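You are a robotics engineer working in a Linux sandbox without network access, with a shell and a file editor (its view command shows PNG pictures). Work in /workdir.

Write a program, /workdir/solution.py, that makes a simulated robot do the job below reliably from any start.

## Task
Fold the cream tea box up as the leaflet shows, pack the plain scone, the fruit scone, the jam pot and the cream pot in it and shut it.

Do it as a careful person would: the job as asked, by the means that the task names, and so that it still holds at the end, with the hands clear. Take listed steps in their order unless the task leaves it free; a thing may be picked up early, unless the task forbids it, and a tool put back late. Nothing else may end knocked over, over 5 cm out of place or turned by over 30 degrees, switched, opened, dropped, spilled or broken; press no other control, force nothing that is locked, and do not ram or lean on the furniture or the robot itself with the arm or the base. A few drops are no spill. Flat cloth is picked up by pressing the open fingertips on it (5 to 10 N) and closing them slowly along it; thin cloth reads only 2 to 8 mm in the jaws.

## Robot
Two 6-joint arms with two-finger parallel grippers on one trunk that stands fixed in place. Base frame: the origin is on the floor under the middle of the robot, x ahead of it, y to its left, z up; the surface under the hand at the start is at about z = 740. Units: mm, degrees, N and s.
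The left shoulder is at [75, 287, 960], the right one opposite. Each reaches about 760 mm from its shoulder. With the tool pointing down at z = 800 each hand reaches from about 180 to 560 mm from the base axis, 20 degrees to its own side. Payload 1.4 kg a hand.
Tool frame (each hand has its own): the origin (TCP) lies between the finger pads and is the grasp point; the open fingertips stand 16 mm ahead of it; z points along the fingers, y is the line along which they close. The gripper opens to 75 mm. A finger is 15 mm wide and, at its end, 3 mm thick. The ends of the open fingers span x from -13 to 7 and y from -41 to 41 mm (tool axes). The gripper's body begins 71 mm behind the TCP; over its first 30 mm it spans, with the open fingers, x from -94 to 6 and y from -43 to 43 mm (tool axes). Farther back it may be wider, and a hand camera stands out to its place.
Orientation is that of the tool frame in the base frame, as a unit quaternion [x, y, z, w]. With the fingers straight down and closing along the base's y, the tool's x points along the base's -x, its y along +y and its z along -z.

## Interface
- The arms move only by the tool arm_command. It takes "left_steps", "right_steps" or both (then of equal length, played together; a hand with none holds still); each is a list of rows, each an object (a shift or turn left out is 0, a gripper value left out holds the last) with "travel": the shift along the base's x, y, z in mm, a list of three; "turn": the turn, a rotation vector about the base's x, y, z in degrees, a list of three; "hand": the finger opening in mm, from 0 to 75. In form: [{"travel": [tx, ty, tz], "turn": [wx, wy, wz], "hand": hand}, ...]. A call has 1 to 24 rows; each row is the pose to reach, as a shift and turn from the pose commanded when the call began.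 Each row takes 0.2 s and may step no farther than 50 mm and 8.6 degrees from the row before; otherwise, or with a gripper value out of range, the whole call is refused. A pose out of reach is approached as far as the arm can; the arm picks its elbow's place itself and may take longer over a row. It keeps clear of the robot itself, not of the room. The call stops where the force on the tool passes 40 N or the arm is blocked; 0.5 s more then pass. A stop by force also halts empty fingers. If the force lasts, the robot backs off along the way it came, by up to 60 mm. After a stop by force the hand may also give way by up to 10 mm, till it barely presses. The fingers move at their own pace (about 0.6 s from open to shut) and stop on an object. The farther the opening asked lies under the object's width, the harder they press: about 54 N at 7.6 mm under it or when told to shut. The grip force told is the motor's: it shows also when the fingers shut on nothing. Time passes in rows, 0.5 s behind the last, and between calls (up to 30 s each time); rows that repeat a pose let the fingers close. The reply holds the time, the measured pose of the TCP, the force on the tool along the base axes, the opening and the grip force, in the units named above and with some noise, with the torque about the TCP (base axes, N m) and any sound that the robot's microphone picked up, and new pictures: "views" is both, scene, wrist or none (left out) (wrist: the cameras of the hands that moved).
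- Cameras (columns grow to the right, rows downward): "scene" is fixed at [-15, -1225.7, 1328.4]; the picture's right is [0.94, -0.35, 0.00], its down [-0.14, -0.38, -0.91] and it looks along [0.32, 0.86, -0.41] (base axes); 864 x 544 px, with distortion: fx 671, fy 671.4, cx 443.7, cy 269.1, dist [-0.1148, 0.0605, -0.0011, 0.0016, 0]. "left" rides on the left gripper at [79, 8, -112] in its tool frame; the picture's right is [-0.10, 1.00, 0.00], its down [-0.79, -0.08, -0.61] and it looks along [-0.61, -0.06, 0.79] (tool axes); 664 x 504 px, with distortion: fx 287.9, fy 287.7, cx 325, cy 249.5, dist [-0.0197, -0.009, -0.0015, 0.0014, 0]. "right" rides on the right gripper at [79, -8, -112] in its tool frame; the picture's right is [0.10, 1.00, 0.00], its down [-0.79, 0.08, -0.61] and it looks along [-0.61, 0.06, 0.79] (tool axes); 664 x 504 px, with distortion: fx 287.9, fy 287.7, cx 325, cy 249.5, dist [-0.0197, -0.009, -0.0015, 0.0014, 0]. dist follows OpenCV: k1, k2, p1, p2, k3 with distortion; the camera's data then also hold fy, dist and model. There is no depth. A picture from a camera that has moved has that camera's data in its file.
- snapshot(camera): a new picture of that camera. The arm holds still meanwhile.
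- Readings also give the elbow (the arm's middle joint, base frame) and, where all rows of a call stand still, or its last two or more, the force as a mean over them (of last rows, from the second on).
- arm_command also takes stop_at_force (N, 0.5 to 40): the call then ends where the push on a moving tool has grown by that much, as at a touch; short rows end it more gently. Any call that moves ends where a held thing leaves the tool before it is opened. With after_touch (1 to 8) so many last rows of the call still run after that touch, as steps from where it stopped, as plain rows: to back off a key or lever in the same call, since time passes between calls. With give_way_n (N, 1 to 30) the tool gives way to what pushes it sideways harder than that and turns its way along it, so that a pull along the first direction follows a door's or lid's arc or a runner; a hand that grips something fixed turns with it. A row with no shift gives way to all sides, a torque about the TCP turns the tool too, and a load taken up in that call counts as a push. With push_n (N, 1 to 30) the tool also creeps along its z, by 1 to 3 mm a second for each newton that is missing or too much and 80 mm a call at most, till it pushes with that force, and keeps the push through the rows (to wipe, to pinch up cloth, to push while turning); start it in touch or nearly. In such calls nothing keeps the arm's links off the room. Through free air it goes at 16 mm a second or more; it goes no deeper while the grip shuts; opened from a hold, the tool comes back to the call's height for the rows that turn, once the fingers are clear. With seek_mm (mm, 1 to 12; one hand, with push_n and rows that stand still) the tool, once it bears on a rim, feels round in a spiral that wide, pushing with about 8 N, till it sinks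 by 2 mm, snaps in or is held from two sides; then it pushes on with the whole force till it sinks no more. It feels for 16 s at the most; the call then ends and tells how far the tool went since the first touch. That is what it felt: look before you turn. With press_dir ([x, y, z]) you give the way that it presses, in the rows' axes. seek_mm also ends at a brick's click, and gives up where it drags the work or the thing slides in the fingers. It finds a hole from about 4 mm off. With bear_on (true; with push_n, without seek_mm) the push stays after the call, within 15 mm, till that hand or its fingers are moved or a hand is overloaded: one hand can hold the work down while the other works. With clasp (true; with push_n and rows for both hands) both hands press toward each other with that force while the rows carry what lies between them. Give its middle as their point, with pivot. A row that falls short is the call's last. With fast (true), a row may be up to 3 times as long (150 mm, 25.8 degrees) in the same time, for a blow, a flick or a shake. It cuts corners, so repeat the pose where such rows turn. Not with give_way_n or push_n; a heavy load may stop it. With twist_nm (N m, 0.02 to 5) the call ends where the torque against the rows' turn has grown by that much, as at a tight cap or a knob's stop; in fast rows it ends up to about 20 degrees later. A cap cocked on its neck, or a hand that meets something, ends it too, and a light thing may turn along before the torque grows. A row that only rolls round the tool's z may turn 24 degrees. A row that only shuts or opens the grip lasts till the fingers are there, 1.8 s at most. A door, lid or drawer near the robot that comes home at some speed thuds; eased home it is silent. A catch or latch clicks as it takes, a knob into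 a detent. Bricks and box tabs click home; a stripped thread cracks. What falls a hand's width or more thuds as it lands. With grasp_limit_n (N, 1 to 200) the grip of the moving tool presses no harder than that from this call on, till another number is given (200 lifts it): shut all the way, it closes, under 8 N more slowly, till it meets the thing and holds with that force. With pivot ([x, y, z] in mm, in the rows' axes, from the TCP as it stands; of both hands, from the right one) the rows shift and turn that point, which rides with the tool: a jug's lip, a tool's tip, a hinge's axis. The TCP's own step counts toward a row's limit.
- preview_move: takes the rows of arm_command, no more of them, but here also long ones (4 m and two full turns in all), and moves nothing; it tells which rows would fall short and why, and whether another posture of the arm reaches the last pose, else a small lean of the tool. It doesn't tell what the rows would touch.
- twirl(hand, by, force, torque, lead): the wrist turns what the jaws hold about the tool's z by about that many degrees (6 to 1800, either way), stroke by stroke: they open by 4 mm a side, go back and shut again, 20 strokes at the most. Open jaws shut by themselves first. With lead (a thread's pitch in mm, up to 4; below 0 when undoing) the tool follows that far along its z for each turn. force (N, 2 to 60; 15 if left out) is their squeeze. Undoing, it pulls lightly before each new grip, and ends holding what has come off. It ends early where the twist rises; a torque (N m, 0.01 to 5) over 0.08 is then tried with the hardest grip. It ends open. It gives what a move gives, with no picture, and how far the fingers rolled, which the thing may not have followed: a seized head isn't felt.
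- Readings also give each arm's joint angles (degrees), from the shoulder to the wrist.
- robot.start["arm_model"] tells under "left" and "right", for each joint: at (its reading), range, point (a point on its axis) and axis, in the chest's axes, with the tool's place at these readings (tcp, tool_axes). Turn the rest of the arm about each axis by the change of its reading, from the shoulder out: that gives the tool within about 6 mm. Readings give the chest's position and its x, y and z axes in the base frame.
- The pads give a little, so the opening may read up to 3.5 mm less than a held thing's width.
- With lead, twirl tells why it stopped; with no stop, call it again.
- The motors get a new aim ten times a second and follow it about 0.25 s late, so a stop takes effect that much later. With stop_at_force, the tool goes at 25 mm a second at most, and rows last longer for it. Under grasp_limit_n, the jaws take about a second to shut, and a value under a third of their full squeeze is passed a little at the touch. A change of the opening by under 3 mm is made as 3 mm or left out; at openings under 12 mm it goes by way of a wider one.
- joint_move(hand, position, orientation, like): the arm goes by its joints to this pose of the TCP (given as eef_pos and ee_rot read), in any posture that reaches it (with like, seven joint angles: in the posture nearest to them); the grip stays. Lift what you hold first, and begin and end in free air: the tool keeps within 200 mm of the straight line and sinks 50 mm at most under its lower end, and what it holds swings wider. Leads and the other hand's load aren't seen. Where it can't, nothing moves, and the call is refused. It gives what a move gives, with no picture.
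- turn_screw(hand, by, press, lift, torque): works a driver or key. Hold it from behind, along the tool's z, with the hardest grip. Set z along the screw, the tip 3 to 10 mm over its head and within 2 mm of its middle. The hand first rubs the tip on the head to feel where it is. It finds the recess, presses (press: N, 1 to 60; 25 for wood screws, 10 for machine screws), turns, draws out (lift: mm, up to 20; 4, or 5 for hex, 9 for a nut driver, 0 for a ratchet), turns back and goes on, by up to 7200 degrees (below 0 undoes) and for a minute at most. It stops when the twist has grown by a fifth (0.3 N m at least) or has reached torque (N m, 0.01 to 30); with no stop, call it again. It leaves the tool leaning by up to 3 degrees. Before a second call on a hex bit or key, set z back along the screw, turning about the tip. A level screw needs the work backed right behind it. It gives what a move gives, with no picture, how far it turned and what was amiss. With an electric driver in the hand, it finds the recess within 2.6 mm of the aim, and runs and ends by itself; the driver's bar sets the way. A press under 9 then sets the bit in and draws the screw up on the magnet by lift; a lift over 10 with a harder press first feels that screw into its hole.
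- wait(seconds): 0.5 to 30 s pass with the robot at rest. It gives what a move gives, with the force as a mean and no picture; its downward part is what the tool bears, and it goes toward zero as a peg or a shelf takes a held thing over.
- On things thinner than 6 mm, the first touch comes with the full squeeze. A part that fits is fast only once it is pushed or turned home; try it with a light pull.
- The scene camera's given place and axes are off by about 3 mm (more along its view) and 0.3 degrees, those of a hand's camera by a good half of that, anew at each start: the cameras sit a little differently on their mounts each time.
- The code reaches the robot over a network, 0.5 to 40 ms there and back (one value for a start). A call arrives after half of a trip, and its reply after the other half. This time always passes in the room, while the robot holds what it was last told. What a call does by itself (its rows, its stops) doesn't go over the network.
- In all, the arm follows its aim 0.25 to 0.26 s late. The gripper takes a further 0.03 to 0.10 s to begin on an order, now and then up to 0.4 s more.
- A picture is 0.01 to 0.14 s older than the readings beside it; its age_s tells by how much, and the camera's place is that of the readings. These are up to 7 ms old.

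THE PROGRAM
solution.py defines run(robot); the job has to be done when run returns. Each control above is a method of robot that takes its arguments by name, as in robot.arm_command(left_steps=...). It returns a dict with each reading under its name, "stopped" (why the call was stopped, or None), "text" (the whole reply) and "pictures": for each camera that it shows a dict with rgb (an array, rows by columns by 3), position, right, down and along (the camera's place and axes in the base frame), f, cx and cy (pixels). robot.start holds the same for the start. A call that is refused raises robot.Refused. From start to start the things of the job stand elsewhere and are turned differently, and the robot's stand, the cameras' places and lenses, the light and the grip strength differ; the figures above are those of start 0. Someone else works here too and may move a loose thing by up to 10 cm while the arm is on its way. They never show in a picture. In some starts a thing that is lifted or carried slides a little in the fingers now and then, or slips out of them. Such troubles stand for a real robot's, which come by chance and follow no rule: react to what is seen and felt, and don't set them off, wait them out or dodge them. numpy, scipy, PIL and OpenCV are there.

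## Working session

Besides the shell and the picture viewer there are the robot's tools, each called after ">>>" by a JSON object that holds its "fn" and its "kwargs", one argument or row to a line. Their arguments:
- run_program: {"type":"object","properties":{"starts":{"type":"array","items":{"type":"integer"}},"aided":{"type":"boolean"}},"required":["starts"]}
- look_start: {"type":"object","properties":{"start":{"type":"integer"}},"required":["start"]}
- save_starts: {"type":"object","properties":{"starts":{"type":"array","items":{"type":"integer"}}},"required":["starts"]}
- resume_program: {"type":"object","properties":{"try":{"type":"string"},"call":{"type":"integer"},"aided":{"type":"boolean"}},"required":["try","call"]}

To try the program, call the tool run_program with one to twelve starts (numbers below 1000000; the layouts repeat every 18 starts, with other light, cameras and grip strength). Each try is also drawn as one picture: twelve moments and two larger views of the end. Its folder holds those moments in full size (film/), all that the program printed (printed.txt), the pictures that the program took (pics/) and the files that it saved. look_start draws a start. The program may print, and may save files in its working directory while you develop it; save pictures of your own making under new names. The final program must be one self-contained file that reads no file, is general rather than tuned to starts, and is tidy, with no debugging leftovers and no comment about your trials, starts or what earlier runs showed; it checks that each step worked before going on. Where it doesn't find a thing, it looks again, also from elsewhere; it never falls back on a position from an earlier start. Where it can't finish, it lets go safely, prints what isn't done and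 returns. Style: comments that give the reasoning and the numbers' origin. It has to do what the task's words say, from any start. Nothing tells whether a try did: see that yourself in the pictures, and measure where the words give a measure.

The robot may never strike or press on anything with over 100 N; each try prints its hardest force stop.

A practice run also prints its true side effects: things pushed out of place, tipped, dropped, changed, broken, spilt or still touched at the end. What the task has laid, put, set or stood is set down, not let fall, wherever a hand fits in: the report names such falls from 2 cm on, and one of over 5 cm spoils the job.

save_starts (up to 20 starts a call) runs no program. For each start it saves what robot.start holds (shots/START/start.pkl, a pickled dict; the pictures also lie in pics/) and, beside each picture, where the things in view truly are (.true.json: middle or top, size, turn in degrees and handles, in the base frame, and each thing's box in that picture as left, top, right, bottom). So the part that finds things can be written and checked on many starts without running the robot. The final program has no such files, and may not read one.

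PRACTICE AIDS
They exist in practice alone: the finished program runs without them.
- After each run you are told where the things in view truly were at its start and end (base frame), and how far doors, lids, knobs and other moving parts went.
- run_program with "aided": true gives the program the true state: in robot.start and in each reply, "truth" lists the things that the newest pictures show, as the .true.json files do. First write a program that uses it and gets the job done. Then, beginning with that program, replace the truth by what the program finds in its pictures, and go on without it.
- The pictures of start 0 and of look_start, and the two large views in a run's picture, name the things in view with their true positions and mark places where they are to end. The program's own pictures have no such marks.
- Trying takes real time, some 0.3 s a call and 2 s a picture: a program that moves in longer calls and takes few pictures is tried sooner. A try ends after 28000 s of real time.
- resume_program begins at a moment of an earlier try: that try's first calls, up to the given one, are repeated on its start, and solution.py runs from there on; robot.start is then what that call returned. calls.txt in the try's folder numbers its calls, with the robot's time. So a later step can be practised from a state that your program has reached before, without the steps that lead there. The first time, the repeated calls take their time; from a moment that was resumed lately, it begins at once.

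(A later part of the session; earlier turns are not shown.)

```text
truly, at the start (base frame, mm): cream tea box middle [460.0, 31.0, 741.0], turned -175.0 degrees; plain scone middle [413.0, 387.0, 760.0], turned 106.0 degrees; cream tea box inside top [460.0, 30.0, 743.0], turned -175.0 degrees; fruit scone middle [438.0, 301.0, 760.0], turned 146.0 degrees; jam pot middle [548.0, -452.0, 760.0], turned 62.0 degrees; cream pot middle [469.0, -410.0, 759.0], turned 62.0 degrees; cream tea box right front ear middle [345.0, 134.0, 741.0], turned to -0.0 degrees (shut 90.0, open 0.0); cream tea box right side middle [355.0, 22.0, 741.0], turned to 0.0 degrees (shut 90.0, open 0.0); cream tea box front wall middle [450.0, 142.0, 741.0], turned to -0.0 degrees (shut 90.0, open 0.0); cream tea box right back ear middle [365.0, -88.0, 741.0], turned to 0.0 degrees (shut 90.0, open 0.0); cream tea box wall top middle [448.0, 166.0, 741.0], turned to -0.0 degrees (shut 90.0, open 0.0); cream tea box right lid wing middle [385.0, -196.0, 741.0], turned to 0.0 degrees (shut 90.0, open 0.0); cream tea box inner wall middle [445.0, 191.0, 741.0], turned to 0.0 degrees (shut 90.0, open 0.0); cream tea box back wall middle [470.0, -79.0, 741.0], turned to -0.0 degrees (shut 90.0, open 0.0); cream tea box lid middle [480.0, -184.0, 741.0], turned to 0.0 degrees (shut 90.0, open 0.0); cream tea box left front ear middle [555.0, 153.0, 741.0], turned to -0.0 degrees (shut 90.0, open 0.0)
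truly, at the end (base frame, mm): cream tea box inside top [388.0, 48.0, 743.0], turned 175.0 degrees; cream tea box right side middle [305.0, 58.0, 763.0], turned to 89.6 degrees (shut 90.0, open 0.0); cream tea box right lid wing middle [309.0, 52.0, 765.0], turned to 90.0 degrees (shut 90.0, open 0.0); cream tea box wall top middle [396.0, 136.0, 785.0], turned to 88.3 degrees (shut 90.0, open 0.0); cream tea box lid middle [388.0, 43.0, 781.0], turned to 95.0 degrees (shut 90.0, open 0.0); cream tea box inner wall middle [396.0, 132.0, 764.0], turned to 90.8 degrees (shut 90.0, open 0.0); cream tea box front wall middle [397.0, 139.0, 763.0], turned to 89.3 degrees (shut 90.0, open 0.0); cream tea box lid flap middle [396.0, 127.0, 761.0], turned to 84.5 degrees (shut 90.0, open 0.0); cream tea box right back ear middle [321.0, -30.0, 763.0], turned to 89.3 degrees (shut 90.0, open 0.0); cream tea box back wall middle [380.0, -40.0, 763.0], turned to 87.2 degrees (shut 90.0, open 0.0); cream tea box left side middle [472.0, 42.0, 763.0], turned to 89.6 degrees (shut 90.0, open 0.0); scone tray middle [425.0, 343.0, 745.0], turned -164.0 degrees; preserves tray middle [509.0, -431.0, 745.0], turned 62.0 degrees
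truly, parts that move: cream tea box right front ear turns from 90 (shut) to 0 (open) degrees: -0 at the start, -30.4 to 141.7 on the way, 89.5 at the end; cream tea box right side turns from 90 (shut) to 0 (open) degrees: 0 at the start, -1.3 to 147.1 on the way, 89.6 at the end; cream tea box front wall turns from 90 (shut) to 0 (open) degrees: -0 at the start, -0.1 to 90 on the way, 89.3 at the end; cream tea box right back ear turns from 90 (shut) to 0 (open) degrees: 0 at the start, -30.3 to 147.4 on the way, 89.3 at the end; cream tea box wall top turns from 90 (shut) to 0 (open) degrees: -0 at the start, -0.1 to 97.7 on the way, 88.3 at the end; cream tea box right lid wing turns from 90 (shut) to 0 (open) degrees: 0 at the start, 0 to 151.6 on the way, 90 at the end; cream tea box inner wall turns from 90 (shut) to 0 (open) degrees: 0 at the start, 0 to 109.3 on the way, 90.8 at the end; cream tea box back wall turns from 90 (shut) to 0 (open) degrees: -0 at the start, -1.6 to 90.8 on the way, 87.2 at the end
done

start 305: the program ran to its end; ended at 889 s after 482 calls; force stops 0; side effects: none; picture: runs/144_start305/film.png
truly, at the start (base frame, mm): cream tea box middle [371.0, 101.0, 741.0], turned -174.0 degrees; plain scone middle [483.0, 448.0, 760.0], turned 44.0 degrees; cream tea box inside top [371.0, 99.0, 743.0], turned -174.0 degrees; fruit scone middle [419.0, 386.0, 760.0], turned 84.0 degrees; jam pot middle [398.0, -328.0, 760.0], turned 144.0 degrees; cream pot middle [344.0, -401.0, 759.0], turned 144.0 degrees; cream tea box right back ear middle [276.0, -19.0, 741.0], turned to 0.0 degrees (shut 90.0, open 0.0); cream tea box right lid wing middle [296.0, -127.0, 741.0], turned to 0.0 degrees (shut 90.0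, open 0.0); cream tea box back wall middle [381.0, -10.0, 741.0], turned to -0.0 degrees (shut 90.0, open 0.0); cream tea box lid middle [392.0, -115.0, 741.0], turned to 0.0 degrees (shut 90.0, open 0.0); cream tea box right side middle [266.0, 90.0, 741.0], turned to 0.0 degrees (shut 90.0, open 0.0); cream tea box right front ear middle [255.0, 203.0, 741.0], turned to -0.0 degrees (shut 90.0, open 0.0); cream tea box front wall middle [360.0, 211.0, 741.0], turned to -0.0 degrees (shut 90.0, open 0.0); cream tea box wall top middle [358.0, 236.0, 741.0], turned to 0.0 degrees (shut 90.0, open 0.0); cream tea box inner wall middle [355.0, 260.0, 741.0], turned to 0.0 degrees (shut 90.0, open 0.0); cream tea box lid flap middle [401.0, -215.0, 741.0], turned to 0.0 degrees (shut 90.0, open 0.0)
truly, at the end (base frame, mm): cream tea box inside top [385.0, 45.0, 743.0], turned 175.0 degrees; cream tea box wall top middle [392.0, 133.0, 785.0], turned to 88.5 degrees (shut 90.0, open 0.0); cream tea box right side middle [301.0, 54.0, 763.0], turned to 89.6 degrees (shut 90.0, open 0.0); cream tea box right lid wing middle [305.0, 49.0, 765.0], turned to 90.2 degrees (shut 90.0, open 0.0); cream tea box lid middle [384.0, 40.0, 781.0], turned to 95.0 degrees (shut 90.0, open 0.0); cream tea box right back ear middle [318.0, -34.0, 763.0], turned to 89.3 degrees (shut 90.0, open 0.0); cream tea box inner wall middle [392.0, 129.0, 764.0], turned to 90.5 degrees (shut 90.0, open 0.0); cream tea box front wall middle [393.0, 136.0, 763.0], turned to 89.3 degrees (shut 90.0, open 0.0); cream tea box lid flap middle [391.0, 124.0, 761.0], turned to 84.5 degrees (shut 90.0, open 0.0); cream tea box back wall middle [377.0, -43.0, 763.0], turned to 87.2 degrees (shut 90.0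, open 0.0); cream tea box left side middle [469.0, 40.0, 763.0], turned to 89.6 degrees (shut 90.0, open 0.0); preserves tray middle [371.0, -364.0, 745.0], turned 144.0 degrees; box leaflet middle [642.0, 36.0, 873.0], turned -92.0 degrees; scone tray middle [451.0, 417.0, 745.0], turned 134.0 degrees
truly, parts that move: cream tea box right back ear turns from 90 (shut) to 0 (open) degrees: 0 at the start, -27.7 to 145.8 on the way, 89.3 at the end; cream tea box right lid wing turns from 90 (shut) to 0 (open) degrees: 0 at the start, 0 to 151.8 on the way, 90.2 at the end; cream tea box back wall turns from 90 (shut) to 0 (open) degrees: -0 at the start, -0.1 to 90.8 on the way, 87.2 at the end; cream tea box lid turns from 90 (shut) to 0 (open) degrees: 0 at the start, -1.7 to 95 on the way, 95 at the end; cream tea box right side turns from 90 (shut) to 0 (open) degrees: 0 at the start, -0.1 to 145.9 on the way, 89.6 at the end; cream tea box right front ear turns from 90 (shut) to 0 (open) degrees: -0 at the start, -27.7 to 140.6 on the way, 89.5 at the end; cream tea box front wall turns from 90 (shut) to 0 (open) degrees: -0 at the start, -0.1 to 90 on the way, 89.3 at the end; cream tea box wall top turns from 90 (shut) to 0 (open) degrees: 0 at the start, 0 to 97.4 on the way, 88.5 at the end
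done

start 306: the program ran to its end; ended at 856 s after 478 calls; force stops 0; side effects: none; picture: runs/144_start306/film.png
truly, at the start (base frame, mm): cream tea box middle [443.0, 8.0, 741.0], turned 176.0 degrees; plain scone middle [447.0, 347.0, 760.0], turned 157.0 degrees; cream tea box inside top [442.0, 6.0, 743.0], turned 176.0 degrees; fruit scone middle [530.0, 312.0, 760.0], turned -163.0 degrees; jam pot middle [465.0, -460.0, 760.0], turned 110.0 degrees; cream pot middle [380.0, -490.0, 759.0], turned 110.0 degrees; cream tea box right side middle [337.0, 15.0, 741.0], turned to 0.0 degrees (shut 90.0, open 0.0); cream tea box right front ear middle [344.0, 127.0, 741.0], turned to -0.0 degrees (shut 90.0, open 0.0); preserves tray middle [422.0, -475.0, 745.0], turned 110.0 degrees; cream tea box front wall middle [450.0, 118.0, 741.0], turned to -0.0 degrees (shut 90.0, open 0.0); cream tea box wall top middle [451.0, 143.0, 741.0], turned to 0.0 degrees (shut 90.0, open 0.0); cream tea box inner wall middle [453.0, 168.0, 741.0], turned to 0.0 degrees (shut 90.0, open 0.0); cream tea box right back ear middle [330.0, -95.0, 741.0], turned to 0.0 degrees (shut 90.0, open 0.0); cream tea box back wall middle [436.0, -103.0, 741.0], turned to -0.0 degrees (shut 90.0, open 0.0); cream tea box left side middle [548.0, 1.0, 741.0], turned to 0.0 degrees (shut 90.0, open 0.0); cream tea box left front ear middle [555.0, 114.0, 741.0], turned to -0.0 degrees (shut 90.0, open 0.0)
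truly, at the end (base frame, mm): cream tea box inside top [386.0, 46.0, 743.0], turned 175.0 degrees; cream tea box lid middle [386.0, 41.0, 781.0], turned to 95.0 degrees (shut 90.0, open 0.0); cream tea box right lid wing middle [307.0, 49.0, 765.0], turned to 90.0 degrees (shut 90.0, open 0.0); cream tea box right side middle [303.0, 55.0, 763.0], turned to 89.6 degrees (shut 90.0, open 0.0); cream tea box wall top middle [393.0, 134.0, 785.0], turned to 89.3 degrees (shut 90.0, open 0.0); cream tea box lid flap middle [393.0, 125.0, 761.0], turned to 84.5 degrees (shut 90.0, open 0.0); cream tea box inner wall middle [393.0, 130.0, 763.0], turned to 89.7 degrees (shut 90.0, open 0.0); cream tea box front wall middle [394.0, 137.0, 763.0], turned to 89.3 degrees (shut 90.0, open 0.0); cream tea box right back ear middle [320.0, -33.0, 763.0], turned to 89.3 degrees (shut 90.0, open 0.0); cream tea box back wall middle [379.0, -42.0, 763.0], turned to 87.2 degrees (shut 90.0, open 0.0); cream tea box left lid wing middle [465.0, 36.0, 765.0], turned to 90.5 degrees (shut 90.0, open 0.0); cream tea box left side middle [470.0, 41.0, 763.0], turned to 89.6 degrees (shut 90.0, open 0.0); scone tray middle [488.0, 329.0, 745.0], turned -113.0 degrees; preserves tray middle [422.0, -475.0, 745.0], turned 110.0 degrees; box leaflet middle [702.0, -88.0, 873.0], turned -92.0 degrees
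truly, parts that move: cream tea box right side turns from 90 (shut) to 0 (open) degrees: 0 at the start, -0.1 to 148.3 on the way, 89.6 at the end; cream tea box right front ear turns from 90 (shut) to 0 (open) degrees: -0 at the start, -35.6 to 141.1 on the way, 89.5 at the end; cream tea box front wall turns from 90 (shut) to 0 (open) degrees: -0 at the start, -0.1 to 90.1 on the way, 89.3 at the end; cream tea box wall top turns from 90 (shut) to 0 (open) degrees: 0 at the start, -0.3 to 96.7 on the way, 89.3 at the end; cream tea box inner wall turns from 90 (shut) to 0 (open) degrees: 0 at the start, 0 to 109.4 on the way, 89.7 at the end; cream tea box right back ear turns from 90 (shut) to 0 (open) degrees: 0 at the start, -35.5 to 148.5 on the way, 89.3 at the end; cream tea box back wall turns from 90 (shut) to 0 (open) degrees: -0 at the start, -1.7 to 90.9 on the way, 87.2 at the end; cream tea box left side turns from 90 (shut) to 0 (open) degrees: 0 at the start, 0 to 146 on the way, 89.6 at the end
done

start 307: the program ran to its end; ended at 1509 s after 1201 calls; force stops 0; side effects: ct jam was dropped, not set down; jam pot was let fall 5 cm into its place; picture: runs/144_start307/film.png
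truly, at the start (base frame, mm): cream tea box middle [393.0, 63.0, 741.0], turned 176.0 degrees; plain scone middle [462.0, 432.0, 760.0], turned 13.0 degrees; cream tea box inside top [393.0, 61.0, 743.0], turned 176.0 degrees; fruit scone middle [375.0, 412.0, 760.0], turned 53.0 degrees; jam pot middle [516.0, -422.0, 760.0], turned 15.0 degrees; cream pot middle [492.0, -335.0, 759.0], turned 15.0 degrees; cream tea box right lid wing middle [281.0, -149.0, 741.0], turned to 0.0 degrees (shut 90.0, open 0.0); cream tea box right front ear middle [296.0, 183.0, 741.0], turned to -0.0 degrees (shut 90.0, open 0.0); cream tea box right side middle [288.0, 71.0, 741.0], turned to 0.0 degrees (shut 90.0, open 0.0); cream tea box lid middle [377.0, -153.0, 741.0], turned to 0.0 degrees (shut 90.0, open 0.0); cream tea box right back ear middle [280.0, -39.0, 741.0], turned to 0.0 degrees (shut 90.0, open 0.0); cream tea box front wall middle [401.0, 173.0, 741.0], turned to -0.0 degrees (shut 90.0, open 0.0); cream tea box back wall middle [385.0, -48.0, 741.0], turned to -0.0 degrees (shut 90.0, open 0.0); cream tea box wall top middle [403.0, 198.0, 741.0], turned to 0.0 degrees (shut 90.0, open 0.0); cream tea box inner wall middle [405.0, 223.0, 741.0], turned to 0.0 degrees (shut 90.0, open 0.0); cream tea box lid flap middle [370.0, -253.0, 741.0], turned to 0.0 degrees (shut 90.0, open 0.0)
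truly, at the end (base frame, mm): cream tea box middle [386.0, 41.0, 741.0], turned 175.0 degrees; plain scone middle [424.0, 71.0, 758.0], turned -45.0 degrees; cream tea box inside top [386.0, 39.0, 743.0], turned 175.0 degrees; fruit scone middle [358.0, 77.0, 758.0], turned -7.0 degrees; jam pot middle [531.0, -423.0, 765.0], turned 139.0 degrees; cream pot middle [492.0, -335.0, 759.0], turned 15.0 degrees; cream tea box lid flap middle [363.0, -198.0, 902.0], turned to 56.3 degrees (shut 90.0, open 0.0); cream tea box right lid wing middle [291.0, -124.0, 841.0], turned to 90.4 degrees (shut 90.0, open 0.0); cream tea box lid middle [369.0, -141.0, 827.0], turned to 5.8 degrees (shut 90.0, open 0.0); cream tea box left lid wing middle [449.0, -140.0, 841.0], turned to 89.9 degrees (shut 90.0, open 0.0); cream tea box right side middle [302.0, 49.0, 763.0], turned to 89.3 degrees (shut 90.0, open 0.0); cream tea box wall top middle [394.0, 127.0, 785.0], turned to 88.5 degrees (shut 90.0, open 0.0); cream tea box right back ear middle [318.0, -40.0, 763.0], turned to 86.9 degrees (shut 90.0, open 0.0); cream tea box inner wall middle [394.0, 123.0, 764.0], turned to 90.5 degrees (shut 90.0, open 0.0); cream tea box front wall middle [394.0, 130.0, 763.0], turned to 89.3 degrees (shut 90.0, open 0.0); cream tea box back wall middle [376.0, -65.0, 755.0], turned to 38.2 degrees (shut 90.0, open 0.0)
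truly, parts that move: cream tea box right lid wing turns from 90 (shut) to 0 (open) degrees: 0 at the start, 0 to 151.7 on the way, 90.4 at the end; cream tea box right front ear turns from 90 (shut) to 0 (open) degrees: -0 at the start, -27.9 to 142.4 on the way, 89.5 at the end; cream tea box right side turns from 90 (shut) to 0 (open) degrees: 0 at the start, -0.1 to 146.5 on the way, 89.3 at the end; cream tea box lid turns from 90 (shut) to 0 (open) degrees: 0 at the start, -1.2 to 18.5 on the way, 5.8 at the end; cream tea box right back ear turns from 90 (shut) to 0 (open) degrees: 0 at the start, -27.9 to 146.9 on the way, 86.9 at the end; cream tea box front wall turns from 90 (shut) to 0 (open) degrees: -0 at the start, -0.1 to 90 on the way, 89.3 at the end; cream tea box back wall turns from 90 (shut) to 0 (open) degrees: -0 at the start, -0.2 to 90.6 on the way, 38.2 at the end; cream tea box wall top turns from 90 (shut) to 0 (open) degrees: 0 at the start, 0 to 97.2 on the way, 88.5 at the end
done

start 308: the program ran to its end; ended at 1791 s after 1422 calls; force stops 0; side effects: none; picture: runs/144_start308/film.png
truly, at the start (base frame, mm): cream tea box middle [457.0, 111.0, 741.0], turned 142.0 degrees; plain scone middle [541.0, 491.0, 760.0], turned 151.0 degrees; cream tea box inside top [456.0, 109.0, 743.0], turned 142.0 degrees; fruit scone middle [619.0, 447.0, 760.0], turned -169.0 degrees; jam pot middle [561.0, -283.0, 760.0], turned 177.0 degrees; cream pot middle [556.0, -373.0, 759.0], turned 177.0 degrees; cream tea box right side middle [374.0, 175.0, 741.0], turned to 0.0 degrees (shut 90.0, open 0.0); cream tea box right back ear middle [307.0, 88.0, 741.0], turned to 0.0 degrees (shut 90.0, open 0.0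); preserves tray middle [558.0, -328.0, 745.0], turned 177.0 degrees; cream tea box right front ear middle [443.0, 265.0, 741.0], turned to 0.0 degrees (shut 90.0, open 0.0); cream tea box back wall middle [390.0, 23.0, 741.0], turned to -0.0 degrees (shut 90.0, open 0.0); cream tea box right lid wing middle [247.0, -4.0, 741.0], turned to 0.0 degrees (shut 90.0, open 0.0); cream tea box front wall middle [525.0, 199.0, 741.0], turned to -0.0 degrees (shut 90.0, open 0.0); cream tea box lid middle [325.0, -60.0, 741.0], turned to -0.0 degrees (shut 90.0, open 0.0); cream tea box wall top middle [540.0, 218.0, 741.0], turned to -0.0 degrees (shut 90.0, open 0.0); cream tea box inner wall middle [555.0, 238.0, 741.0], turned to 0.0 degrees (shut 90.0, open 0.0)
truly, at the end (base frame, mm): cream tea box middle [383.0, 50.0, 741.0], turned 175.0 degrees; plain scone middle [423.0, 76.0, 758.0], turned 90.0 degrees; cream tea box inside top [383.0, 48.0, 743.0], turned 175.0 degrees; fruit scone middle [354.0, 85.0, 758.0], turned 136.0 degrees; jam pot middle [413.0, 14.0, 758.0], turned 139.0 degrees; cream pot middle [362.0, -187.0, 754.0], turned 173.0 degrees; cream tea box lid flap middle [365.0, -173.0, 916.0], turned to 55.7 degrees (shut 90.0, open 0.0); cream tea box right lid wing middle [291.0, -107.0, 848.0], turned to 90.2 degrees (shut 90.0, open 0.0); cream tea box lid middle [369.0, -124.0, 835.0], turned to 6.7 degrees (shut 90.0, open 0.0); cream tea box left lid wing middle [449.0, -120.0, 848.0], turned to 90.4 degrees (shut 90.0, open 0.0); cream tea box right side middle [299.0, 57.0, 763.0], turned to 90.2 degrees (shut 90.0, open 0.0); cream tea box wall top middle [390.0, 136.0, 785.0], turned to 88.8 degrees (shut 90.0, open 0.0); cream tea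 box right back ear middle [317.0, -31.0, 763.0], turned to 88.5 degrees (shut 90.0, open 0.0); cream tea box inner wall middle [390.0, 132.0, 763.0], turned to 90.3 degrees (shut 90.0, open 0.0); cream tea box front wall middle [390.0, 139.0, 763.0], turned to 89.3 degrees (shut 90.0, open 0.0); cream tea box back wall middle [375.0, -55.0, 756.0], turned to 43.2 degrees (shut 90.0, open 0.0)
truly, parts that move: cream tea box right side turns from 90 (shut) to 0 (open) degrees: 0 at the start, -0.8 to 146.5 on the way, 90.2 at the end; cream tea box right back ear turns from 90 (shut) to 0 (open) degrees: 0 at the start, -27.9 to 149.5 on the way, 88.5 at the end; cream tea box right front ear turns from 90 (shut) to 0 (open) degrees: 0 at the start, -27.9 to 139.1 on the way, 89.5 at the end; cream tea box back wall turns from 90 (shut) to 0 (open) degrees: -0 at the start, -1.7 to 90.6 on the way, 43.2 at the end; cream tea box right lid wing turns from 90 (shut) to 0 (open) degrees: 0 at the start, 0 to 151.4 on the way, 90.2 at the end; cream tea box front wall turns from 90 (shut) to 0 (open) degrees: -0 at the start, -0.1 to 89.8 on the way, 89.3 at the end; cream tea box lid turns from 90 (shut) to 0 (open) degrees: -0 at the start, -1.3 to 18.5 on the way, 6.7 at the end; cream tea box wall top turns from 90 (shut) to 0 (open) degrees: -0 at the start, -0 to 97.2 on the way, 88.8 at the end
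done

start 349: the program ran to its end; ended at 937 s after 520 calls; force stops 0; side effects: none; picture: runs/144_start349/film.png
truly, at the start (base frame, mm): cream tea box middle [340.0, 103.0, 741.0], turned 167.0 degrees; plain scone middle [405.0, 417.0, 760.0], turned -111.0 degrees; cream tea box inside top [340.0, 101.0, 743.0], turned 167.0 degrees; fruit scone middle [437.0, 501.0, 760.0], turned -71.0 degrees; jam pot middle [389.0, -357.0, 760.0], turned -66.0 degrees; cream pot middle [471.0, -321.0, 759.0], turned -66.0 degrees; cream tea box front wall middle [366.0, 211.0, 741.0], turned to -0.0 degrees (shut 90.0, open 0.0); cream tea box wall top middle [372.0, 235.0, 741.0], turned to 0.0 degrees (shut 90.0, open 0.0); cream tea box inner wall middle [378.0, 259.0, 741.0], turned to 0.0 degrees (shut 90.0, open 0.0); cream tea box right front ear middle [264.0, 237.0, 741.0], turned to -0.0 degrees (shut 90.0, open 0.0); cream tea box left front ear middle [469.0, 188.0, 741.0], turned to -0.0 degrees (shut 90.0, open 0.0); cream tea box right side middle [238.0, 128.0, 741.0], turned to 0.0 degrees (shut 90.0, open 0.0); preserves tray middle [430.0, -339.0, 745.0], turned -66.0 degrees; cream tea box left side middle [443.0, 78.0, 741.0], turned to 0.0 degrees (shut 90.0, open 0.0); cream tea box back wall middle [314.0, -5.0, 741.0], turned to -0.0 degrees (shut 90.0, open 0.0); cream tea box right back ear middle [212.0, 21.0, 741.0], turned to 0.0 degrees (shut 90.0, open 0.0)
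truly, at the end (base frame, mm): cream tea box inside top [387.0, 47.0, 743.0], turned 175.0 degrees; cream tea box wall top middle [396.0, 135.0, 785.0], turned to 88.7 degrees (shut 90.0, open 0.0); cream tea box right side middle [304.0, 57.0, 763.0], turned to 89.6 degrees (shut 90.0, open 0.0); cream tea box right lid wing middle [308.0, 52.0, 765.0], turned to 89.7 degrees (shut 90.0, open 0.0); cream tea box lid middle [387.0, 42.0, 781.0], turned to 95.0 degrees (shut 90.0, open 0.0); cream tea box inner wall middle [395.0, 131.0, 763.0], turned to 90.4 degrees (shut 90.0, open 0.0); cream tea box front wall middle [396.0, 138.0, 763.0], turned to 89.3 degrees (shut 90.0, open 0.0); cream tea box lid flap middle [395.0, 126.0, 761.0], turned to 84.5 degrees (shut 90.0, open 0.0); cream tea box right back ear middle [320.0, -31.0, 763.0], turned to 89.3 degrees (shut 90.0, open 0.0); cream tea box back wall middle [379.0, -41.0, 763.0], turned to 87.2 degrees (shut 90.0, open 0.0); cream tea box left side middle [471.0, 41.0, 763.0], turned to 89.6 degrees (shut 90.0, open 0.0); preserves tray middle [430.0, -339.0, 745.0], turned -66.0 degrees; box leaflet middle [621.0, 96.0, 873.0], turned -94.0 degrees; scone tray middle [421.0, 459.0, 745.0], turned -21.0 degrees
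truly, parts that move: cream tea box front wall turns from 90 (shut) to 0 (open) degrees: -0 at the start, -0.1 to 90.1 on the way, 89.3 at the end; cream tea box wall top turns from 90 (shut) to 0 (open) degrees: 0 at the start, 0 to 97.6 on the way, 88.7 at the end; cream tea box inner wall turns from 90 (shut) to 0 (open) degrees: 0 at the start, 0 to 110.4 on the way, 90.4 at the end; cream tea box right front ear turns from 90 (shut) to 0 (open) degrees: -0 at the start, -27.3 to 141 on the way, 89.5 at the end; cream tea box left front ear turns from 90 (shut) to 0 (open) degrees: -0 at the start, -31.2 to 143.5 on the way, 89.5 at the end; cream tea box right side turns from 90 (shut) to 0 (open) degrees: 0 at the start, 0 to 145.8 on the way, 89.6 at the end; cream tea box left side turns from 90 (shut) to 0 (open) degrees: 0 at the start, 0 to 147.3 on the way, 89.6 at the end; cream tea box back wall turns from 90 (shut) to 0 (open) degrees: -0 at the start, -0 to 90.7 on the way, 87.2 at the end
done
```

```bash
cd /workdir; cat src/d_pack.py
```

```text
# ---------------------------------------------------------------- packing

class Packer(Folder):
    """Finds the food and sets it into the box. An item's place is the middle of its foot, in the base frame."""

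    TRAY = 5        # height of a tray's floor
    GRIP = 21       # height of the grasp point over an item's foot, which leaves the fingertips 3 mm off the floor
    CARRY = 62      # height of a carried item's foot, 16 mm over the walls

    def __init__(self, robot):
        super().__init__(robot)
        self.packed = {}    # where each item stands, in the frame of the box

    def headroom(self, start, end):
        """The height at which a fingertip clears the card on the straight way between two places."""
        card, way = self.box.at(self.outline()), np.linspace(start, end, 20)
        near = np.linalg.norm(card[:, None, :2] - way[:, :2], axis=2).min(1) < 75
        return max(self.SAFE, card[near, 2].max(initial=0) + 22)

    def go(self, hand, pose):
        self.travel({hand: pose}, **{hand: self.headroom(self.arms[hand].pose.p, pose.p)})

    def park(self, hand):
        """Take a hand out of the other's way, to where it looks at the box."""
        if SIGN[hand] * self.arms[hand].pose.p[1] < 280:
            self.go(hand, Pose((330, 290 * SIGN[hand], TABLE + 235), turn(Z, -15 * SIGN[hand]) @ DOWN, 75))

    def glimpse(self, name, view):
        """The item's place in a view (None if it doesn't show), and how well it matches."""
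        height = FOOD[name].height
        taken = [self.box.at(spot) for other, spot in self.packed.items() if other != name]
        top, match = view.food(name, TABLE + CARD + height, taken)
        around = view.project(top + [40 * vec(*cos_sin(a), 0) - height * Z for a in range(0, 360, 15)])
        floor = TABLE + (self.TRAY if np.mean(view.sample(view.tint, around) > 2.1) > 0.2 else
                         CARD if np.abs(self.box.local(top)[:2]).max() < 84 else 0)
        return view.ground(view.project(top), floor + height) - height * Z if match > 0.45 else None, match

    def find(self, name):
        """Look the item's side of the table over, from near to far, then the box, then the other side."""
        sightings = []
        for hand in FOOD[name].hand, OTHER[FOOD[name].hand]:
            self.park(OTHER[hand])
            for x, y, lean in (330, 390, 15), (370, 380, 30), (300, 330, 0), (320, 150, 5):
                place = vec(x, y * SIGN[hand], TABLE + 235)
                self.go(hand, Pose(place, self.facing(hand, place, lean), 75))
                sightings.append(self.glimpse(name, self.view(hand)))
                # The other kind of scone matches by 0.8 at the most.
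                if sightings[-1][1] > (0.85 if 'scone' in name else 0.6):
                    break
            foot = max(sightings, key=lambda sighting: sighting[1])[0]
            if foot is not None:
                return foot
        raise Trouble(f'the {name} is not to be seen')

    def carriage(self, name, start, R):
        """Poses that take an item from just over its place to just over its spot, where the tool has the axes R."""
        end = self.place(FOOD[name].hand, vec(*FOOD[name].spot, self.CARRY + self.GRIP), R, np.zeros(3))
        way = [Pose((*start.p[:2], end.p[2]), start.R), end]
        high = self.headroom(start.p, end.p)
        if high > self.SAFE + 13:
            # The item stays low until it is behind the raised lid. It crosses that 35 mm higher than a fingertip
            # would, for it may slide until it hangs 30 mm under them.
            rear = self.outline()[:, 1].min()
            way[1:1] = [Pose(self.box.at((0, rear + y, z - TABLE)), end.R)
                        for y, z in ((-70, end.p[2]), (-70, high + 35), (85, high + 35))]
        return way

    def cramped(self, foot, R):
        """Whether open fingers with these axes would come down on a wall or on something that is packed."""
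        tips = self.box.local([foot + k * 40 * R[:, 1] for k in (-1, 1)])[:, :2]
        return any(abs(np.abs(tip).max() - 84) < 11 or
                   any(np.linalg.norm(tip - spot[:2]) < 32 for spot in self.packed.values()) for tip in tips)

    def choices(self, name, foot):
        """Tool axes for taking the item and for setting it down, with one lean, that keep the whole way in reach."""
        hand = FOOD[name].hand
        arm, height = self.arms[hand], {hand: self.headroom(self.arms[hand].pose.p, foot)}
        # Near the shoulder a leaning hand meets the body, and far out an upright one falls short.
        best = np.interp(self.span(hand, foot), (250, 450), (3, 24))
        leans = sorted((0, 7, 15, 24, 32, 40), key=lambda lean: abs(lean - best))
        # In the box the jaws close across the diagonal, or, under the lid, nearly along the sides.
        yaws = (-35, -55) if hand == 'left' else (10, 25)
        swings = sorted((0, 40, -40, 80, -80), key=lambda swing: self.cramped(foot, self.facing(hand, foot, 0, swing)))
        for swing, yaw, lean in itertools.product(swings, yaws, leans):
            taking, putting = self.facing(hand, foot, lean, swing), turn(Z, yaw) @ stance(hand, Y, 0, lean)
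            way = [Pose(foot + (self.GRIP + z) * Z, taking) for z in (65, 0)]
            # A closer look may put the item somewhat nearer to the robot.
            way += [way[1].shifted(15 * unit(arm.points[0] * (1, 1, 0) - foot * (1, 1, 0)))]
            way += self.carriage(name, way[0], putting)
            way.append(way[-1].shifted(-self.CARRY * Z))
            if min(arm.solve(pose)[1] for pose in way) > 7 and self.route({hand: way}, height):
                yield taking, putting

    def aim_at(self, name, foot, failures):
        """Bring the open jaws down over the item, looking on the way, for it may be moved meanwhile."""
        hand = FOOD[name].hand
        for _ in range(4):
            # After each failure the hand tries another way of standing.
            choices = list(itertools.islice(self.choices(name, foot), failures + 1))
            if not choices:
                raise Trouble(f'the {name} is out of reach')
            taking, putting = choices[-1]
            for height in 65, 38:
                pose = Pose(foot + (self.GRIP + height) * Z, taking, 75)
                self.go(hand, pose) if height > 50 else self.move({hand: pose}, rest=2)
                expected, foot = foot, self.glimpse(name, self.view(hand))[0]
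                if foot is None:
                    raise Trouble(f'the {name} has gone')
                if np.linalg.norm(foot - expected) > 25:
                    break
            else:
                return Pose(foot + self.GRIP * Z, taking), putting
        raise Trouble(f'the {name} does not stay put')

    def take(self, name):
        """Close the jaws on the item; gives its width. At a light squeeze they may still move after the call."""
        arm = self.arms[FOOD[name].hand]
        self.grip(arm.hand, 0, FOOD[name].squeeze)
        for _ in range(5):
            width = arm.width
            self.wait(0.7)
            if abs(arm.width - width) < 0.6:
                break
        return arm.width

    def holds(self, name):
        """Whether the jaws, which go on closing when empty, stand at about the item's width."""
        return FOOD[name].radius < self.arms[FOOD[name].hand].width < 56

    def bear(self, name, poses, **options):
        """Move the hand that holds the item, and see that it still does."""
        self.move({FOOD[name].hand: poses}, carrying=True, **options)
        if not self.holds(name):
            raise Trouble(f'the {name} is not in the hand')

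    def slid(self, name, view, width):
        """How far the item has slid down in the jaws, which took it at that width, by where its top shows."""
        arm, eye = self.arms[FOOD[name].hand], view.camera.p
        # Lower down it looks smaller, so it is sought at two depths.
        for depth in 0, 18:
            top = arm.pose.p + (FOOD[name].height - self.GRIP - depth) * Z
            seen, match = view.food(name, top[2], near=top)
            # It slides straight down, so its top lies where the line of sight passes under the grasp point.
            ray = seen - eye
            shift = eye + ray * ((top - eye)[:2] @ ray[:2]) / (ray[:2] @ ray[:2]) - top
            if match > 0.3 and np.linalg.norm(shift[:2]) < 8 and abs(shift[2]) < 11:
                return max(0, depth + 1 - shift[2])
        # A scone narrows toward its top, and the jaws follow.
        return 12 if arm.width < width - 1.5 else 0

    def set_down(self, name, pose, width):
        """Set an item down with the tool at a pose, or as much higher as the item has slid."""
        hand = FOOD[name].hand
        self.bear(name, pose.shifted(30 * Z), step=14, rest=1)
        pose = pose.shifted(self.slid(name, self.view(hand), width) * Z)
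        self.move({hand: pose.shifted(2 * Z)}, step=5, rest=2)
        self.grip(hand, width + 12)
        self.move({hand: [pose.shifted(35 * Z), pose.shifted(65 * Z).opened(75)]}, step=15, rest=2)

    def carry(self, name, foot, failures):
        """Take the item to its spot in the box. If that fails with the item in hand, it is put back."""
        hand = FOOD[name].hand
        self.park(OTHER[hand])
        grasp, putting = self.aim_at(name, foot, failures)
        self.move({hand: [grasp.shifted(34 * Z), grasp]}, step=8, rest=1)
        width = self.take(name)
        way = self.carriage(name, grasp, putting)
        try:
            self.bear(name, way[0], step=12, rest=1)
            drop = self.slid(name, self.view(hand), width)
            if drop > 14 and failures < 2:
                raise Trouble(f'the {name} has slid to the fingertips')
            self.bear(name, [pose.shifted(drop * Z) for pose in way[:2]], step=28, twist=6)
            for pose in way[2:]:
                self.bear(name, pose.shifted(drop * Z), step=28, twist=6)
            self.wait(0.5)
            view = self.glance()[hand]
            end, drop = self.carriage(name, grasp, putting)[-1], self.slid(name, view, width)
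            self.bear(name, [way[-1].shifted(drop * Z), end.shifted(drop * Z)])
            self.set_down(name, end.shifted((CARD - self.CARRY) * Z), width)
        except (Trouble, self.robot.Refused):
            self.put_back(name, way, grasp, width)
            raise

    def put_back(self, name, way, grasp, width):
        """Return an item that is still in the hand by the way it came; failing that, lower it until it touches."""
        hand, arm = FOOD[name].hand, self.arms[FOOD[name].hand]
        for _ in range(3):
            with contextlib.suppress(Trouble, self.robot.Refused):
                if self.holds(name):
                    back = min(range(len(way)), key=lambda i: np.linalg.norm(way[i].p - arm.pose.p))
                    self.bear(name, way[back::-1], step=20)
                    self.set_down(name, grasp, width)
        if self.holds(name):
            with contextlib.suppress(Trouble):
                self.bear(name, Pose((*arm.pose.p[:2], TABLE + self.GRIP), arm.pose.R), step=5, stop_at_force=6)
        self.grip(hand, min(75, arm.width + 14))
```

```bash
cd /workdir; for s in 302 307 308; do echo "== $s"; awk '/see plain/{f=1} f' runs/144_start$s/log.txt | cut -c1-170 | head -48; done
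```

```text
== 302
385 734s  see plain [316. 435. 745.] 0.86 err[-9.7 -5. ] z745  
385 734s CARRY plain scone 0
389 736s  see plain [318. 438. 745.] 0.95 err[-6.9 -2.9] z745  
391 738s  see plain [319. 437. 745.] 0.93 err[-6.4 -3.7] z745  
394    took plain 44.5
395    bear z 81 w 44.5 [ 8.  3. -5.] tilt 0 
   ! 397 arm_command ['stopped in row 15 (left hand): the held thing left the tool; the commanded pose is now the measured one']
397    bear z 81 w 26.9 [  4.  -1. -63.] tilt 0 
398    bear z 83 w 0.0 [  96. -353.  -65.] tilt 0 
pack the plain scone: stopped in row 15 (left hand): the held thing left the tool; the commanded pose is now the measured one
403 760s    inspect  [92 92] box[375.9  56. ] -5.3 err[-0.7 -2.1] 0.6
408 770s  see plain [344. 521. 745.] 0.63 err[-71.1 436.8] z743  
411 772s  see plain None 0.18   
414 774s  see plain [408.  88. 743.] 0.95 err[-7.2  4.2] z743  
417 776s  see fruit [344. 521. 745.] 0.80 err[-10.1  -4.5] z745  
420 778s  see fruit None 0.15   
423 780s  see fruit [348. 524. 740.] 0.90 err[-5.5 -1.4] z745  
423 780s CARRY fruit scone 0
427 783s  see fruit [346. 522. 745.] 0.92 err[-8.1 -3.4] z745  
429 784s  see fruit [345. 522. 745.] 0.90 err[-8.3 -3.2] z745  
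432    took fruit 44.5
433    bear z 81 w 44.5 [11.  4. -5.] tilt 1 
438 798s    glance  [78 83] box[375.5  55.9] -5.3 err[-1.1 -2.3] 0.8 LID=6/0~
446 806s    glance  [76 83] box[375.4  55.7] -5.3 err[-1.2 -2.5] 0.8 LID=6/0~
446 806s  see fruit [348.  91. 743.] 0.91 err[-2.9 -1.6] z743  
451 811s  see jam p [ 476. -346.  745.] 0.84 err[-5.2 -3.1] z745  
451 811s CARRY jam pot 0
455 814s  see jam p [ 476. -343.  745.] 0.90 err[-5.2 -0.2] z745  
457 816s  see jam p [ 475. -343.  745.] 0.86 err[-6.8  0. ] z745  
460    took jam p 38.8
463    bear z 81 w 38.8 [ 7.  2. -6.] tilt 1 
466    bear z 81 w 38.8 [ 8. -0. -6.] tilt 1 
469 834s    glance  [78 69] box[375.6  56. ] -5.3 err[-1.  -2.2] 0.7 LID=3/5? LW=85/90
470    bear z 81 w 38.8 [ 8.  0. -6.] tilt 1 
471    bear z 53 w 38.8 [ 9. -0. -6.] tilt 1 
477 843s    glance  [77 83] box[375.7  56.3] -5.4 err[-1.  -1.9] 0.7 RBE=90/87 LW=85/90
477 843s  see jam p [411.  18. 743.] 0.93 err[-1.5 -0.8] z743  
480 847s  see cream [ 399. -301.  745.] 0.95 err[-4.4 -3.5] z745  
480 847s CARRY cream pot 0
484 850s  see cream [ 401. -299.  745.] 0.96 err[-2.9 -1.5] z745  
486 852s  see cream [ 400. -298.  745.] 0.95 err[-3.4 -0.4] z745  
489    took cream 46.9
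498 868s    glance  [81 93] box[375.8  56.5] -5.4 err[-0.9 -1.6] 0.7 LW=88/90?
506 877s    glance  [82 91] box[375.7  56.7] -5.4 err[-1.  -1.5] 0.6 LW=91/90?
506 877s  see cream [342.  24. 743.] 1.00 err[-1.5 -0.9] z743  
510 880s    inspect  [94 93] box[376.3  55.8] -5.3 err[-0.3 -2.3] 0.5
511 880s  see plain [412.  82. 743.] 0.95 err[-3.3 -2. ] z743  
511 880s  see fruit [349.  89. 743.] 0.92 err[-2.2 -2.8] z743  
== 307
333 646s  see plain [455. 427. 745.] 0.93 err[-12.2  -3. ] z745  
333 646s CARRY plain scone 0
337 648s  see plain [458. 427. 745.] 0.98 err[-8.9 -2.3] z745  
339 650s  see plain [459. 427. 745.] 0.95 err[-8.4 -2.4] z745  
342    took plain 44.5
343    bear z 81 w 44.5 [ 9.  2. -6.] tilt 0 
348 662s    glance  [57 88] box[388.4  37.8] -5.3 err[-1.5 -1.1] 0.0 LID=4/10~
356 671s    glance  [62 87] box[388.3  37.9] -5.3 err[-1.7 -1. ] 0.0 LID=3/10~
356 671s  see plain [425.  69. 743.] 0.96 err[-3.2  0. ] z743  
359 674s  see fruit [370. 407. 745.] 0.89 err[-10.6  -2.3] z745  
359 674s CARRY fruit scone 0
363 677s  see fruit [372. 409. 745.] 0.93 err[-8.5 -1.2] z745  
365 678s  see fruit [372. 408. 745.] 0.90 err[-8.4 -1.6] z745  
368    took fruit 44.5
369    bear z 81 w 44.5 [ 8.  2. -5.] tilt 0 
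374 690s    glance  [79 89] box[388.2  37.6] -5.3 err[-1.8 -1.3] 0.1 LID=3/10~
382 698s    glance  [85 90] box[388.3  37.7] -5.3 err[-1.6 -1.2] 0.0 LID=3/10~
382 698s  see fruit [360.  74. 743.] 0.94 err[-1.9 -1. ] z743  
387 703s  see jam p [ 511. -425.  745.] 0.79 err[-7.2 -0. ] z745  
387 703s CARRY jam pot 0
391 706s  see jam p [ 510. -423.  745.] 0.85 err[-8.3  1.6] z745  
393 708s  see jam p [ 509. -422.  745.] 0.86 err[-9.1  2.3] z745  
396    took jam p 38.8
397    bear z 81 w 38.8 [ 9. -2. -6.] tilt 0 
   ! 399 arm_command ['stopped in row 7 (right hand): the held thing left the tool; the commanded pose is now the measured one']
399    bear z 85 w 20.4 [ 140. -116.  -60.] tilt 87 
400    bear z 84 w 0.0 [ 24.  -4. -59.] tilt 87 
pack the jam pot: stopped in row 7 (right hand): the held thing left the tool; the commanded pose is now the measured one
405 727s    inspect  [91 95] box[389.7  37.2] -5.4 err[-0.3 -1.6] -0.1 LID=5/6
410 737s  see jam p None 0.43   TILT87
413 739s  see jam p None 0.43   TILT87
416 741s  see jam p None 0.42   TILT87
419 744s  see jam p None 0.16   TILT87
424 748s  see jam p None 0.07   TILT87
427 750s  see jam p None 0.08   TILT87
430 753s  see jam p None 0.05   TILT87
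433 755s  see jam p None 0.06   TILT87
pack the jam pot: the jam pot is not to be seen
437 758s    inspect  [93 95] box[389.5  37.3] -5.3 err[-0.5 -1.4] -0.0
442 768s  see jam p None 0.43   TILT87
445 770s  see jam p None 0.43   TILT87
448 772s  see jam p None 0.42   TILT87
451 775s  see jam p None 0.18   TILT87
456 780s  see jam p None 0.08   TILT87
459 781s  see jam p None 0.06   TILT87
462 784s  see jam p None 0.05   TILT87
465 786s  see jam p None 0.07   TILT87
pack the jam pot: the jam pot is not to be seen
== 308
361 686s  see plain [511. 489. 745.] 0.89 err[-9.9 -6.3] z745  
361 686s CARRY plain scone 0
365 689s  see plain [517. 494. 745.] 0.97 err[-4.3 -0.9] z745  
367 691s  see plain [517. 494. 745.] 0.98 err[-4.2 -1.1] z745  
370    took plain 44.4
376 704s    glance  [54 89] box[373.   44.5] -5.2 err[-0.  -1.1] -0.1 LID=2/0~
384 712s    glance  [52 88] box[372.8  44.5] -5.2 err[-0.3 -1.2] -0.1
384 712s  see plain [410.  76. 743.] 0.96 err[-0.9 -0.3] z743  
387 716s  see fruit [587. 448. 745.] 0.90 err[-12.5  -4.3] z745  
387 716s CARRY fruit scone 0
391 719s  see fruit [597. 449. 745.] 0.97 err[-1.9 -2.3] z745  
393 721s  see fruit [599. 449. 745.] 0.96 err[-0.  -2.5] z745  
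396    took fruit 45.5
402 734s    glance  [79 88] box[372.7  44.6] -5.2 err[-0.4 -1.1] -0.0
410 742s    glance  [83 88] box[372.6  44.6] -5.2 err[-0.4 -1.1] -0.0
410 742s  see fruit [342.  83. 743.] 0.92 err[-0.7 -0.3] z743  
415 747s  see jam p [ 542. -287.  745.] 0.79 err[-5.8 -3.6] z745  
415 747s CARRY jam pot 0
419 750s  see jam p [ 541. -286.  745.] 0.81 err[-6.3 -1.9] z745  
421 752s  see jam p [ 540. -285.  745.] 0.78 err[-7.3 -1.4] z745  
424    took jam p 38.9
   ! 428 arm_command ['stopped in row 5 (right hand): the held thing left the tool; the commanded pose is now the measured one']
428    bear z 196 w 24.6 [ 102.    8. -176.] tilt 87 
429    bear z 82 w 0.0 [-94.  23. -62.] tilt 87 
pack the jam pot: stopped in row 5 (right hand): the held thing left the tool; the commanded pose is now the measured one
434 774s    inspect  [92 96] box[374.2  44.5] -5.3 err[ 1.2 -1. ] -0.1 LID=5/5
439 784s  see jam p [ 437. -266.  740.] 0.47 err[-8.7 -4.5] z733  TILT87
442 786s  see jam p [ 430. -271.  740.] 0.47 err[-16.1  -8.9] z733  TILT87
445 788s  see jam p [ 439. -265.  740.] 0.47 err[-7.2 -3.4] z733  TILT87
448 791s  see jam p [ 442. -263.  740.] 0.46 err[-4.4 -1.4] z733  TILT87
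448 791s CARRY jam pot 1
453 794s  see jam p [ 424. -265.  740.] 0.48 err[-21.7  -3.5] z733  TILT87
455 796s  see jam p [ 420. -265.  740.] 0.63 err[-26.1  -2.9] z733  TILT87
458    took jam p 38.6
459    bear z 80 w 38.6 [26.  3. -0.] tilt 87 
460    slid 0 true 6 w 38.6 38.6
461    bear z 81 w 38.6 [26.  1. -1.] tilt 87 
   ! 462 arm_command ['stopped in row 5 (right hand): the held thing left the tool; the commanded pose is now the measured one']
462    bear z 201 w 24.1 [  64.   22. -186.] tilt 0 
463    bear z 83 w 0.6 [-11.  16. -68.] tilt 0 
pack the jam pot: stopped in row 5 (right hand): the held thing left the tool; the commanded pose is now the measured one
468 815s    inspect  [92 96] box[374.5  44.7] -5.3 err[ 1.4 -0.8] -0.2
473 825s  see jam p [ 405. -250.  740.] 0.83 err[-4.5 -1.9] z740  
473 825s CARRY jam pot 2
479 828s  see jam p [ 405. -249.  740.] 0.80 err[-5.2 -1.3] z740  
481 830s  see jam p [ 405. -249.  740.] 0.74 err[-5.5 -0.9] z740  
484    took jam p 38.6
493 847s    glance  [85 58] box[360.5 118. ] -1.4 err[-0.  -0.5] -0.2 BW=33/20 LID=4/2
```

```bash
cd /workdir; awk '/^484 /{f=1} f' runs/144_start308/log.txt | cut -c1-190 | head -44; cat runs/144_start308/printed.txt | tail -5; sed -n '395,401p' runs/144_start307/calls.txt | cut -c1-200; sed -n '395,399p' runs/144_start302/calls.txt | cut -c1-200
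```

```text
484    took jam p 38.6
493 847s    glance  [85 58] box[360.5 118. ] -1.4 err[-0.  -0.5] -0.2 BW=33/20 LID=4/2
501 857s    glance  [85 63] box[360.6 118.2] -1.4 err[ 0.1 -0.3] -0.3 BW=29/20
501 857s  see jam p [393.  84. 743.] 0.83 err[-0.1 -0.4] z743  
501 857s RAISE_WALL
501 857s HAUL [373.  45.] 30
505 861s    approach  [77 67] box[360.4 118. ] -1.4 err[-0.  -0.5] -0.2 BW=22/20 LID=17/2?
   ! 508 arm_command ['left hand out of reach, approached as far as the arm can: row 5 (row 5: the arm would meet the other arm; short by 9.0 mm and 1.0 degrees)']
raise the back wall: the left hand could not get there
   ! 512 preview_move ['left hand would fall short: row 1, 2 (row 1: the arm would meet the other arm; short by 86.0 mm and 0.0 degrees; no clear posture reaches the last pose from here; it 
   ! 513 preview_move ['left hand would fall short: row 1, 2, 3 (row 1: the arm would meet the other arm; short by 86.0 mm and 0.0 degrees; no clear posture reaches the last pose from here; 
   ! 514 preview_move ['left hand would fall short: row 1 (row 1: the arm would meet the other arm; short by 86.0 mm and 0.0 degrees; no clear posture reaches the last pose from here; it doe
   ! 515 preview_move ['left hand would fall short: row 1 (row 1: the arm would meet the other arm; short by 86.0 mm and 0.0 degrees; no clear posture reaches the last pose from here; it doe
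   ! 516 preview_move ['left hand would fall short: row 1, 2 (row 1: the arm would meet the other arm; short by 86.0 mm and 0.0 degrees; no clear posture reaches the last pose from here; it 
   ! 517 preview_move ['left hand would fall short: row 1, 2, 3 (row 1: the arm would meet the other arm; short by 86.0 mm and 0.0 degrees; no clear posture reaches the last pose from here; 
   ! 518 preview_move ['left hand would fall short: row 1 (row 1: the arm would meet the other arm; short by 86.0 mm and 0.0 degrees; no clear posture reaches the last pose from here; it doe
   ! 519 preview_move ['left hand would fall short: row 1 (row 1: the arm would meet the other arm; short by 86.0 mm and 0.0 degrees; no clear posture reaches the last pose from here; it doe
522 871s    inspect  [68 81 92] box[372.3  72.7] -3.4 err[ 4.6 -4.7] -0.5 BW=25/21 LID=-2/2?
522 871s RAISE_WALL
522 871s HAUL [373.  45.] 30
526 887s    approach  [67 82] box[372.   72.5] -3.4 err[ 4.4 -4.8] -0.5 LID=-2/2
   ! 527 arm_command ['left hand out of reach, approached as far as the arm can: row 2 (row 2: the arm would meet the other arm; short by 10.0 mm and 0.0 degrees)']
raise the back wall: the left hand could not get there
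   ! 530 arm_command ['right hand out of reach, approached as far as the arm can: row 3 (row 3: the arm would meet the other arm; short by 13.0 mm and 0.0 degrees)']
   ! 531 preview_move ['left hand would fall short: row 1, 2 (row 1: the arm would meet the other arm; short by 26.0 mm and 0.0 degrees; no clear posture reaches the last pose from here)']
   ! 532 preview_move ['left hand would fall short: row 1, 2, 3 (row 1: the arm would meet the other arm; short by 26.0 mm and 0.0 degrees; no clear posture reaches the last pose from here)'
   ! 533 preview_move ['left hand would fall short: row 1 (row 1: the arm would meet the other arm; short by 26.0 mm and 0.0 degrees; no clear posture reaches the last pose from here)']
   ! 534 preview_move ['left hand would fall short: row 1 (row 1: the arm would meet the other arm; short by 26.0 mm and 0.0 degrees; no clear posture reaches the last pose from here)']
   ! 535 preview_move ['left hand would fall short: row 1, 2 (row 1: the arm would meet the other arm; short by 26.0 mm and 0.0 degrees; no clear posture reaches the last pose from here)']
   ! 536 preview_move ['left hand would fall short: row 1, 2, 3 (row 1: the arm would meet the other arm; short by 26.0 mm and 0.0 degrees; no clear posture reaches the last pose from here)'
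   ! 537 preview_move ['left hand would fall short: row 1 (row 1: the arm would meet the other arm; short by 26.0 mm and 0.0 degrees; no clear posture reaches the last pose from here)']
   ! 538 preview_move ['left hand would fall short: row 1 (row 1: the arm would meet the other arm; short by 26.0 mm and 0.0 degrees; no clear posture reaches the last pose from here)']
541 892s    inspect  [73 89 93] box[372.5  72.7] -3.3 err[ 4.8 -4.7] -0.5
541 892s RAISE_WALL
541 892s HAUL [373.  45.] 30
   ! 542 preview_move ['left hand would fall short: row 3, 4 (row 3: the arm would meet the other arm; short by 9.0 mm and 0.0 degrees; no clear posture reaches the last pose from here; it d
   ! 543 preview_move ['left hand would fall short: row 3, 4, 5, 6 (row 3: the arm would meet the other arm; short by 7.0 mm and 0.0 degrees; no clear posture reaches the last pose from here
   ! 544 preview_move ['left hand would fall short: row 5, 6 (row 5: the arm would meet the other arm; short by 24.0 mm and 0.0 degrees; no clear posture reaches the last pose from here; it 
   ! 545 preview_move ['left hand would fall short: row 5, 6 (row 5: the arm would meet the other arm; short by 25.0 mm and 0.0 degrees; no clear posture reaches the last pose from here; it 
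raise the back wall: no way for the arms
   ! 547 arm_command ['stops so far: 1', 'stopped in row 2 (left hand): the arm was blocked (arm near the other arm); the commanded pose is now the measured one']
   ! 548 arm_command ['right hand out of reach, approached as far as the arm can: row 2 (row 2: the arm would meet the other arm; short by 13.0 mm and 0.0 degrees)', 'stops so far: 1']
   ! 549 preview_move ['left hand would fall short: row 1 (row 1: the arm would meet the other arm; short by 7.0 mm and 0.0 degrees; no clear posture reaches the last pose from here)']
   ! 550 preview_move ['left hand would fall short: row 1, 2, 3 (row 1: the arm would meet the other arm; short by 7.0 mm and 0.0 degrees; no clear posture reaches the last pose from here)']
done
395 713.5 s arm_command
396 714.7 s wait
397 716.4 s arm_command
398 716.4 s snapshot
399 719.0 s arm_command
400 722.4 s arm_command
401 723.5 s arm_command
395 745.4 s arm_command
396 745.4 s snapshot
397 750.2 s arm_command
398 754.7 s arm_command
399 755.9 s arm_command
```

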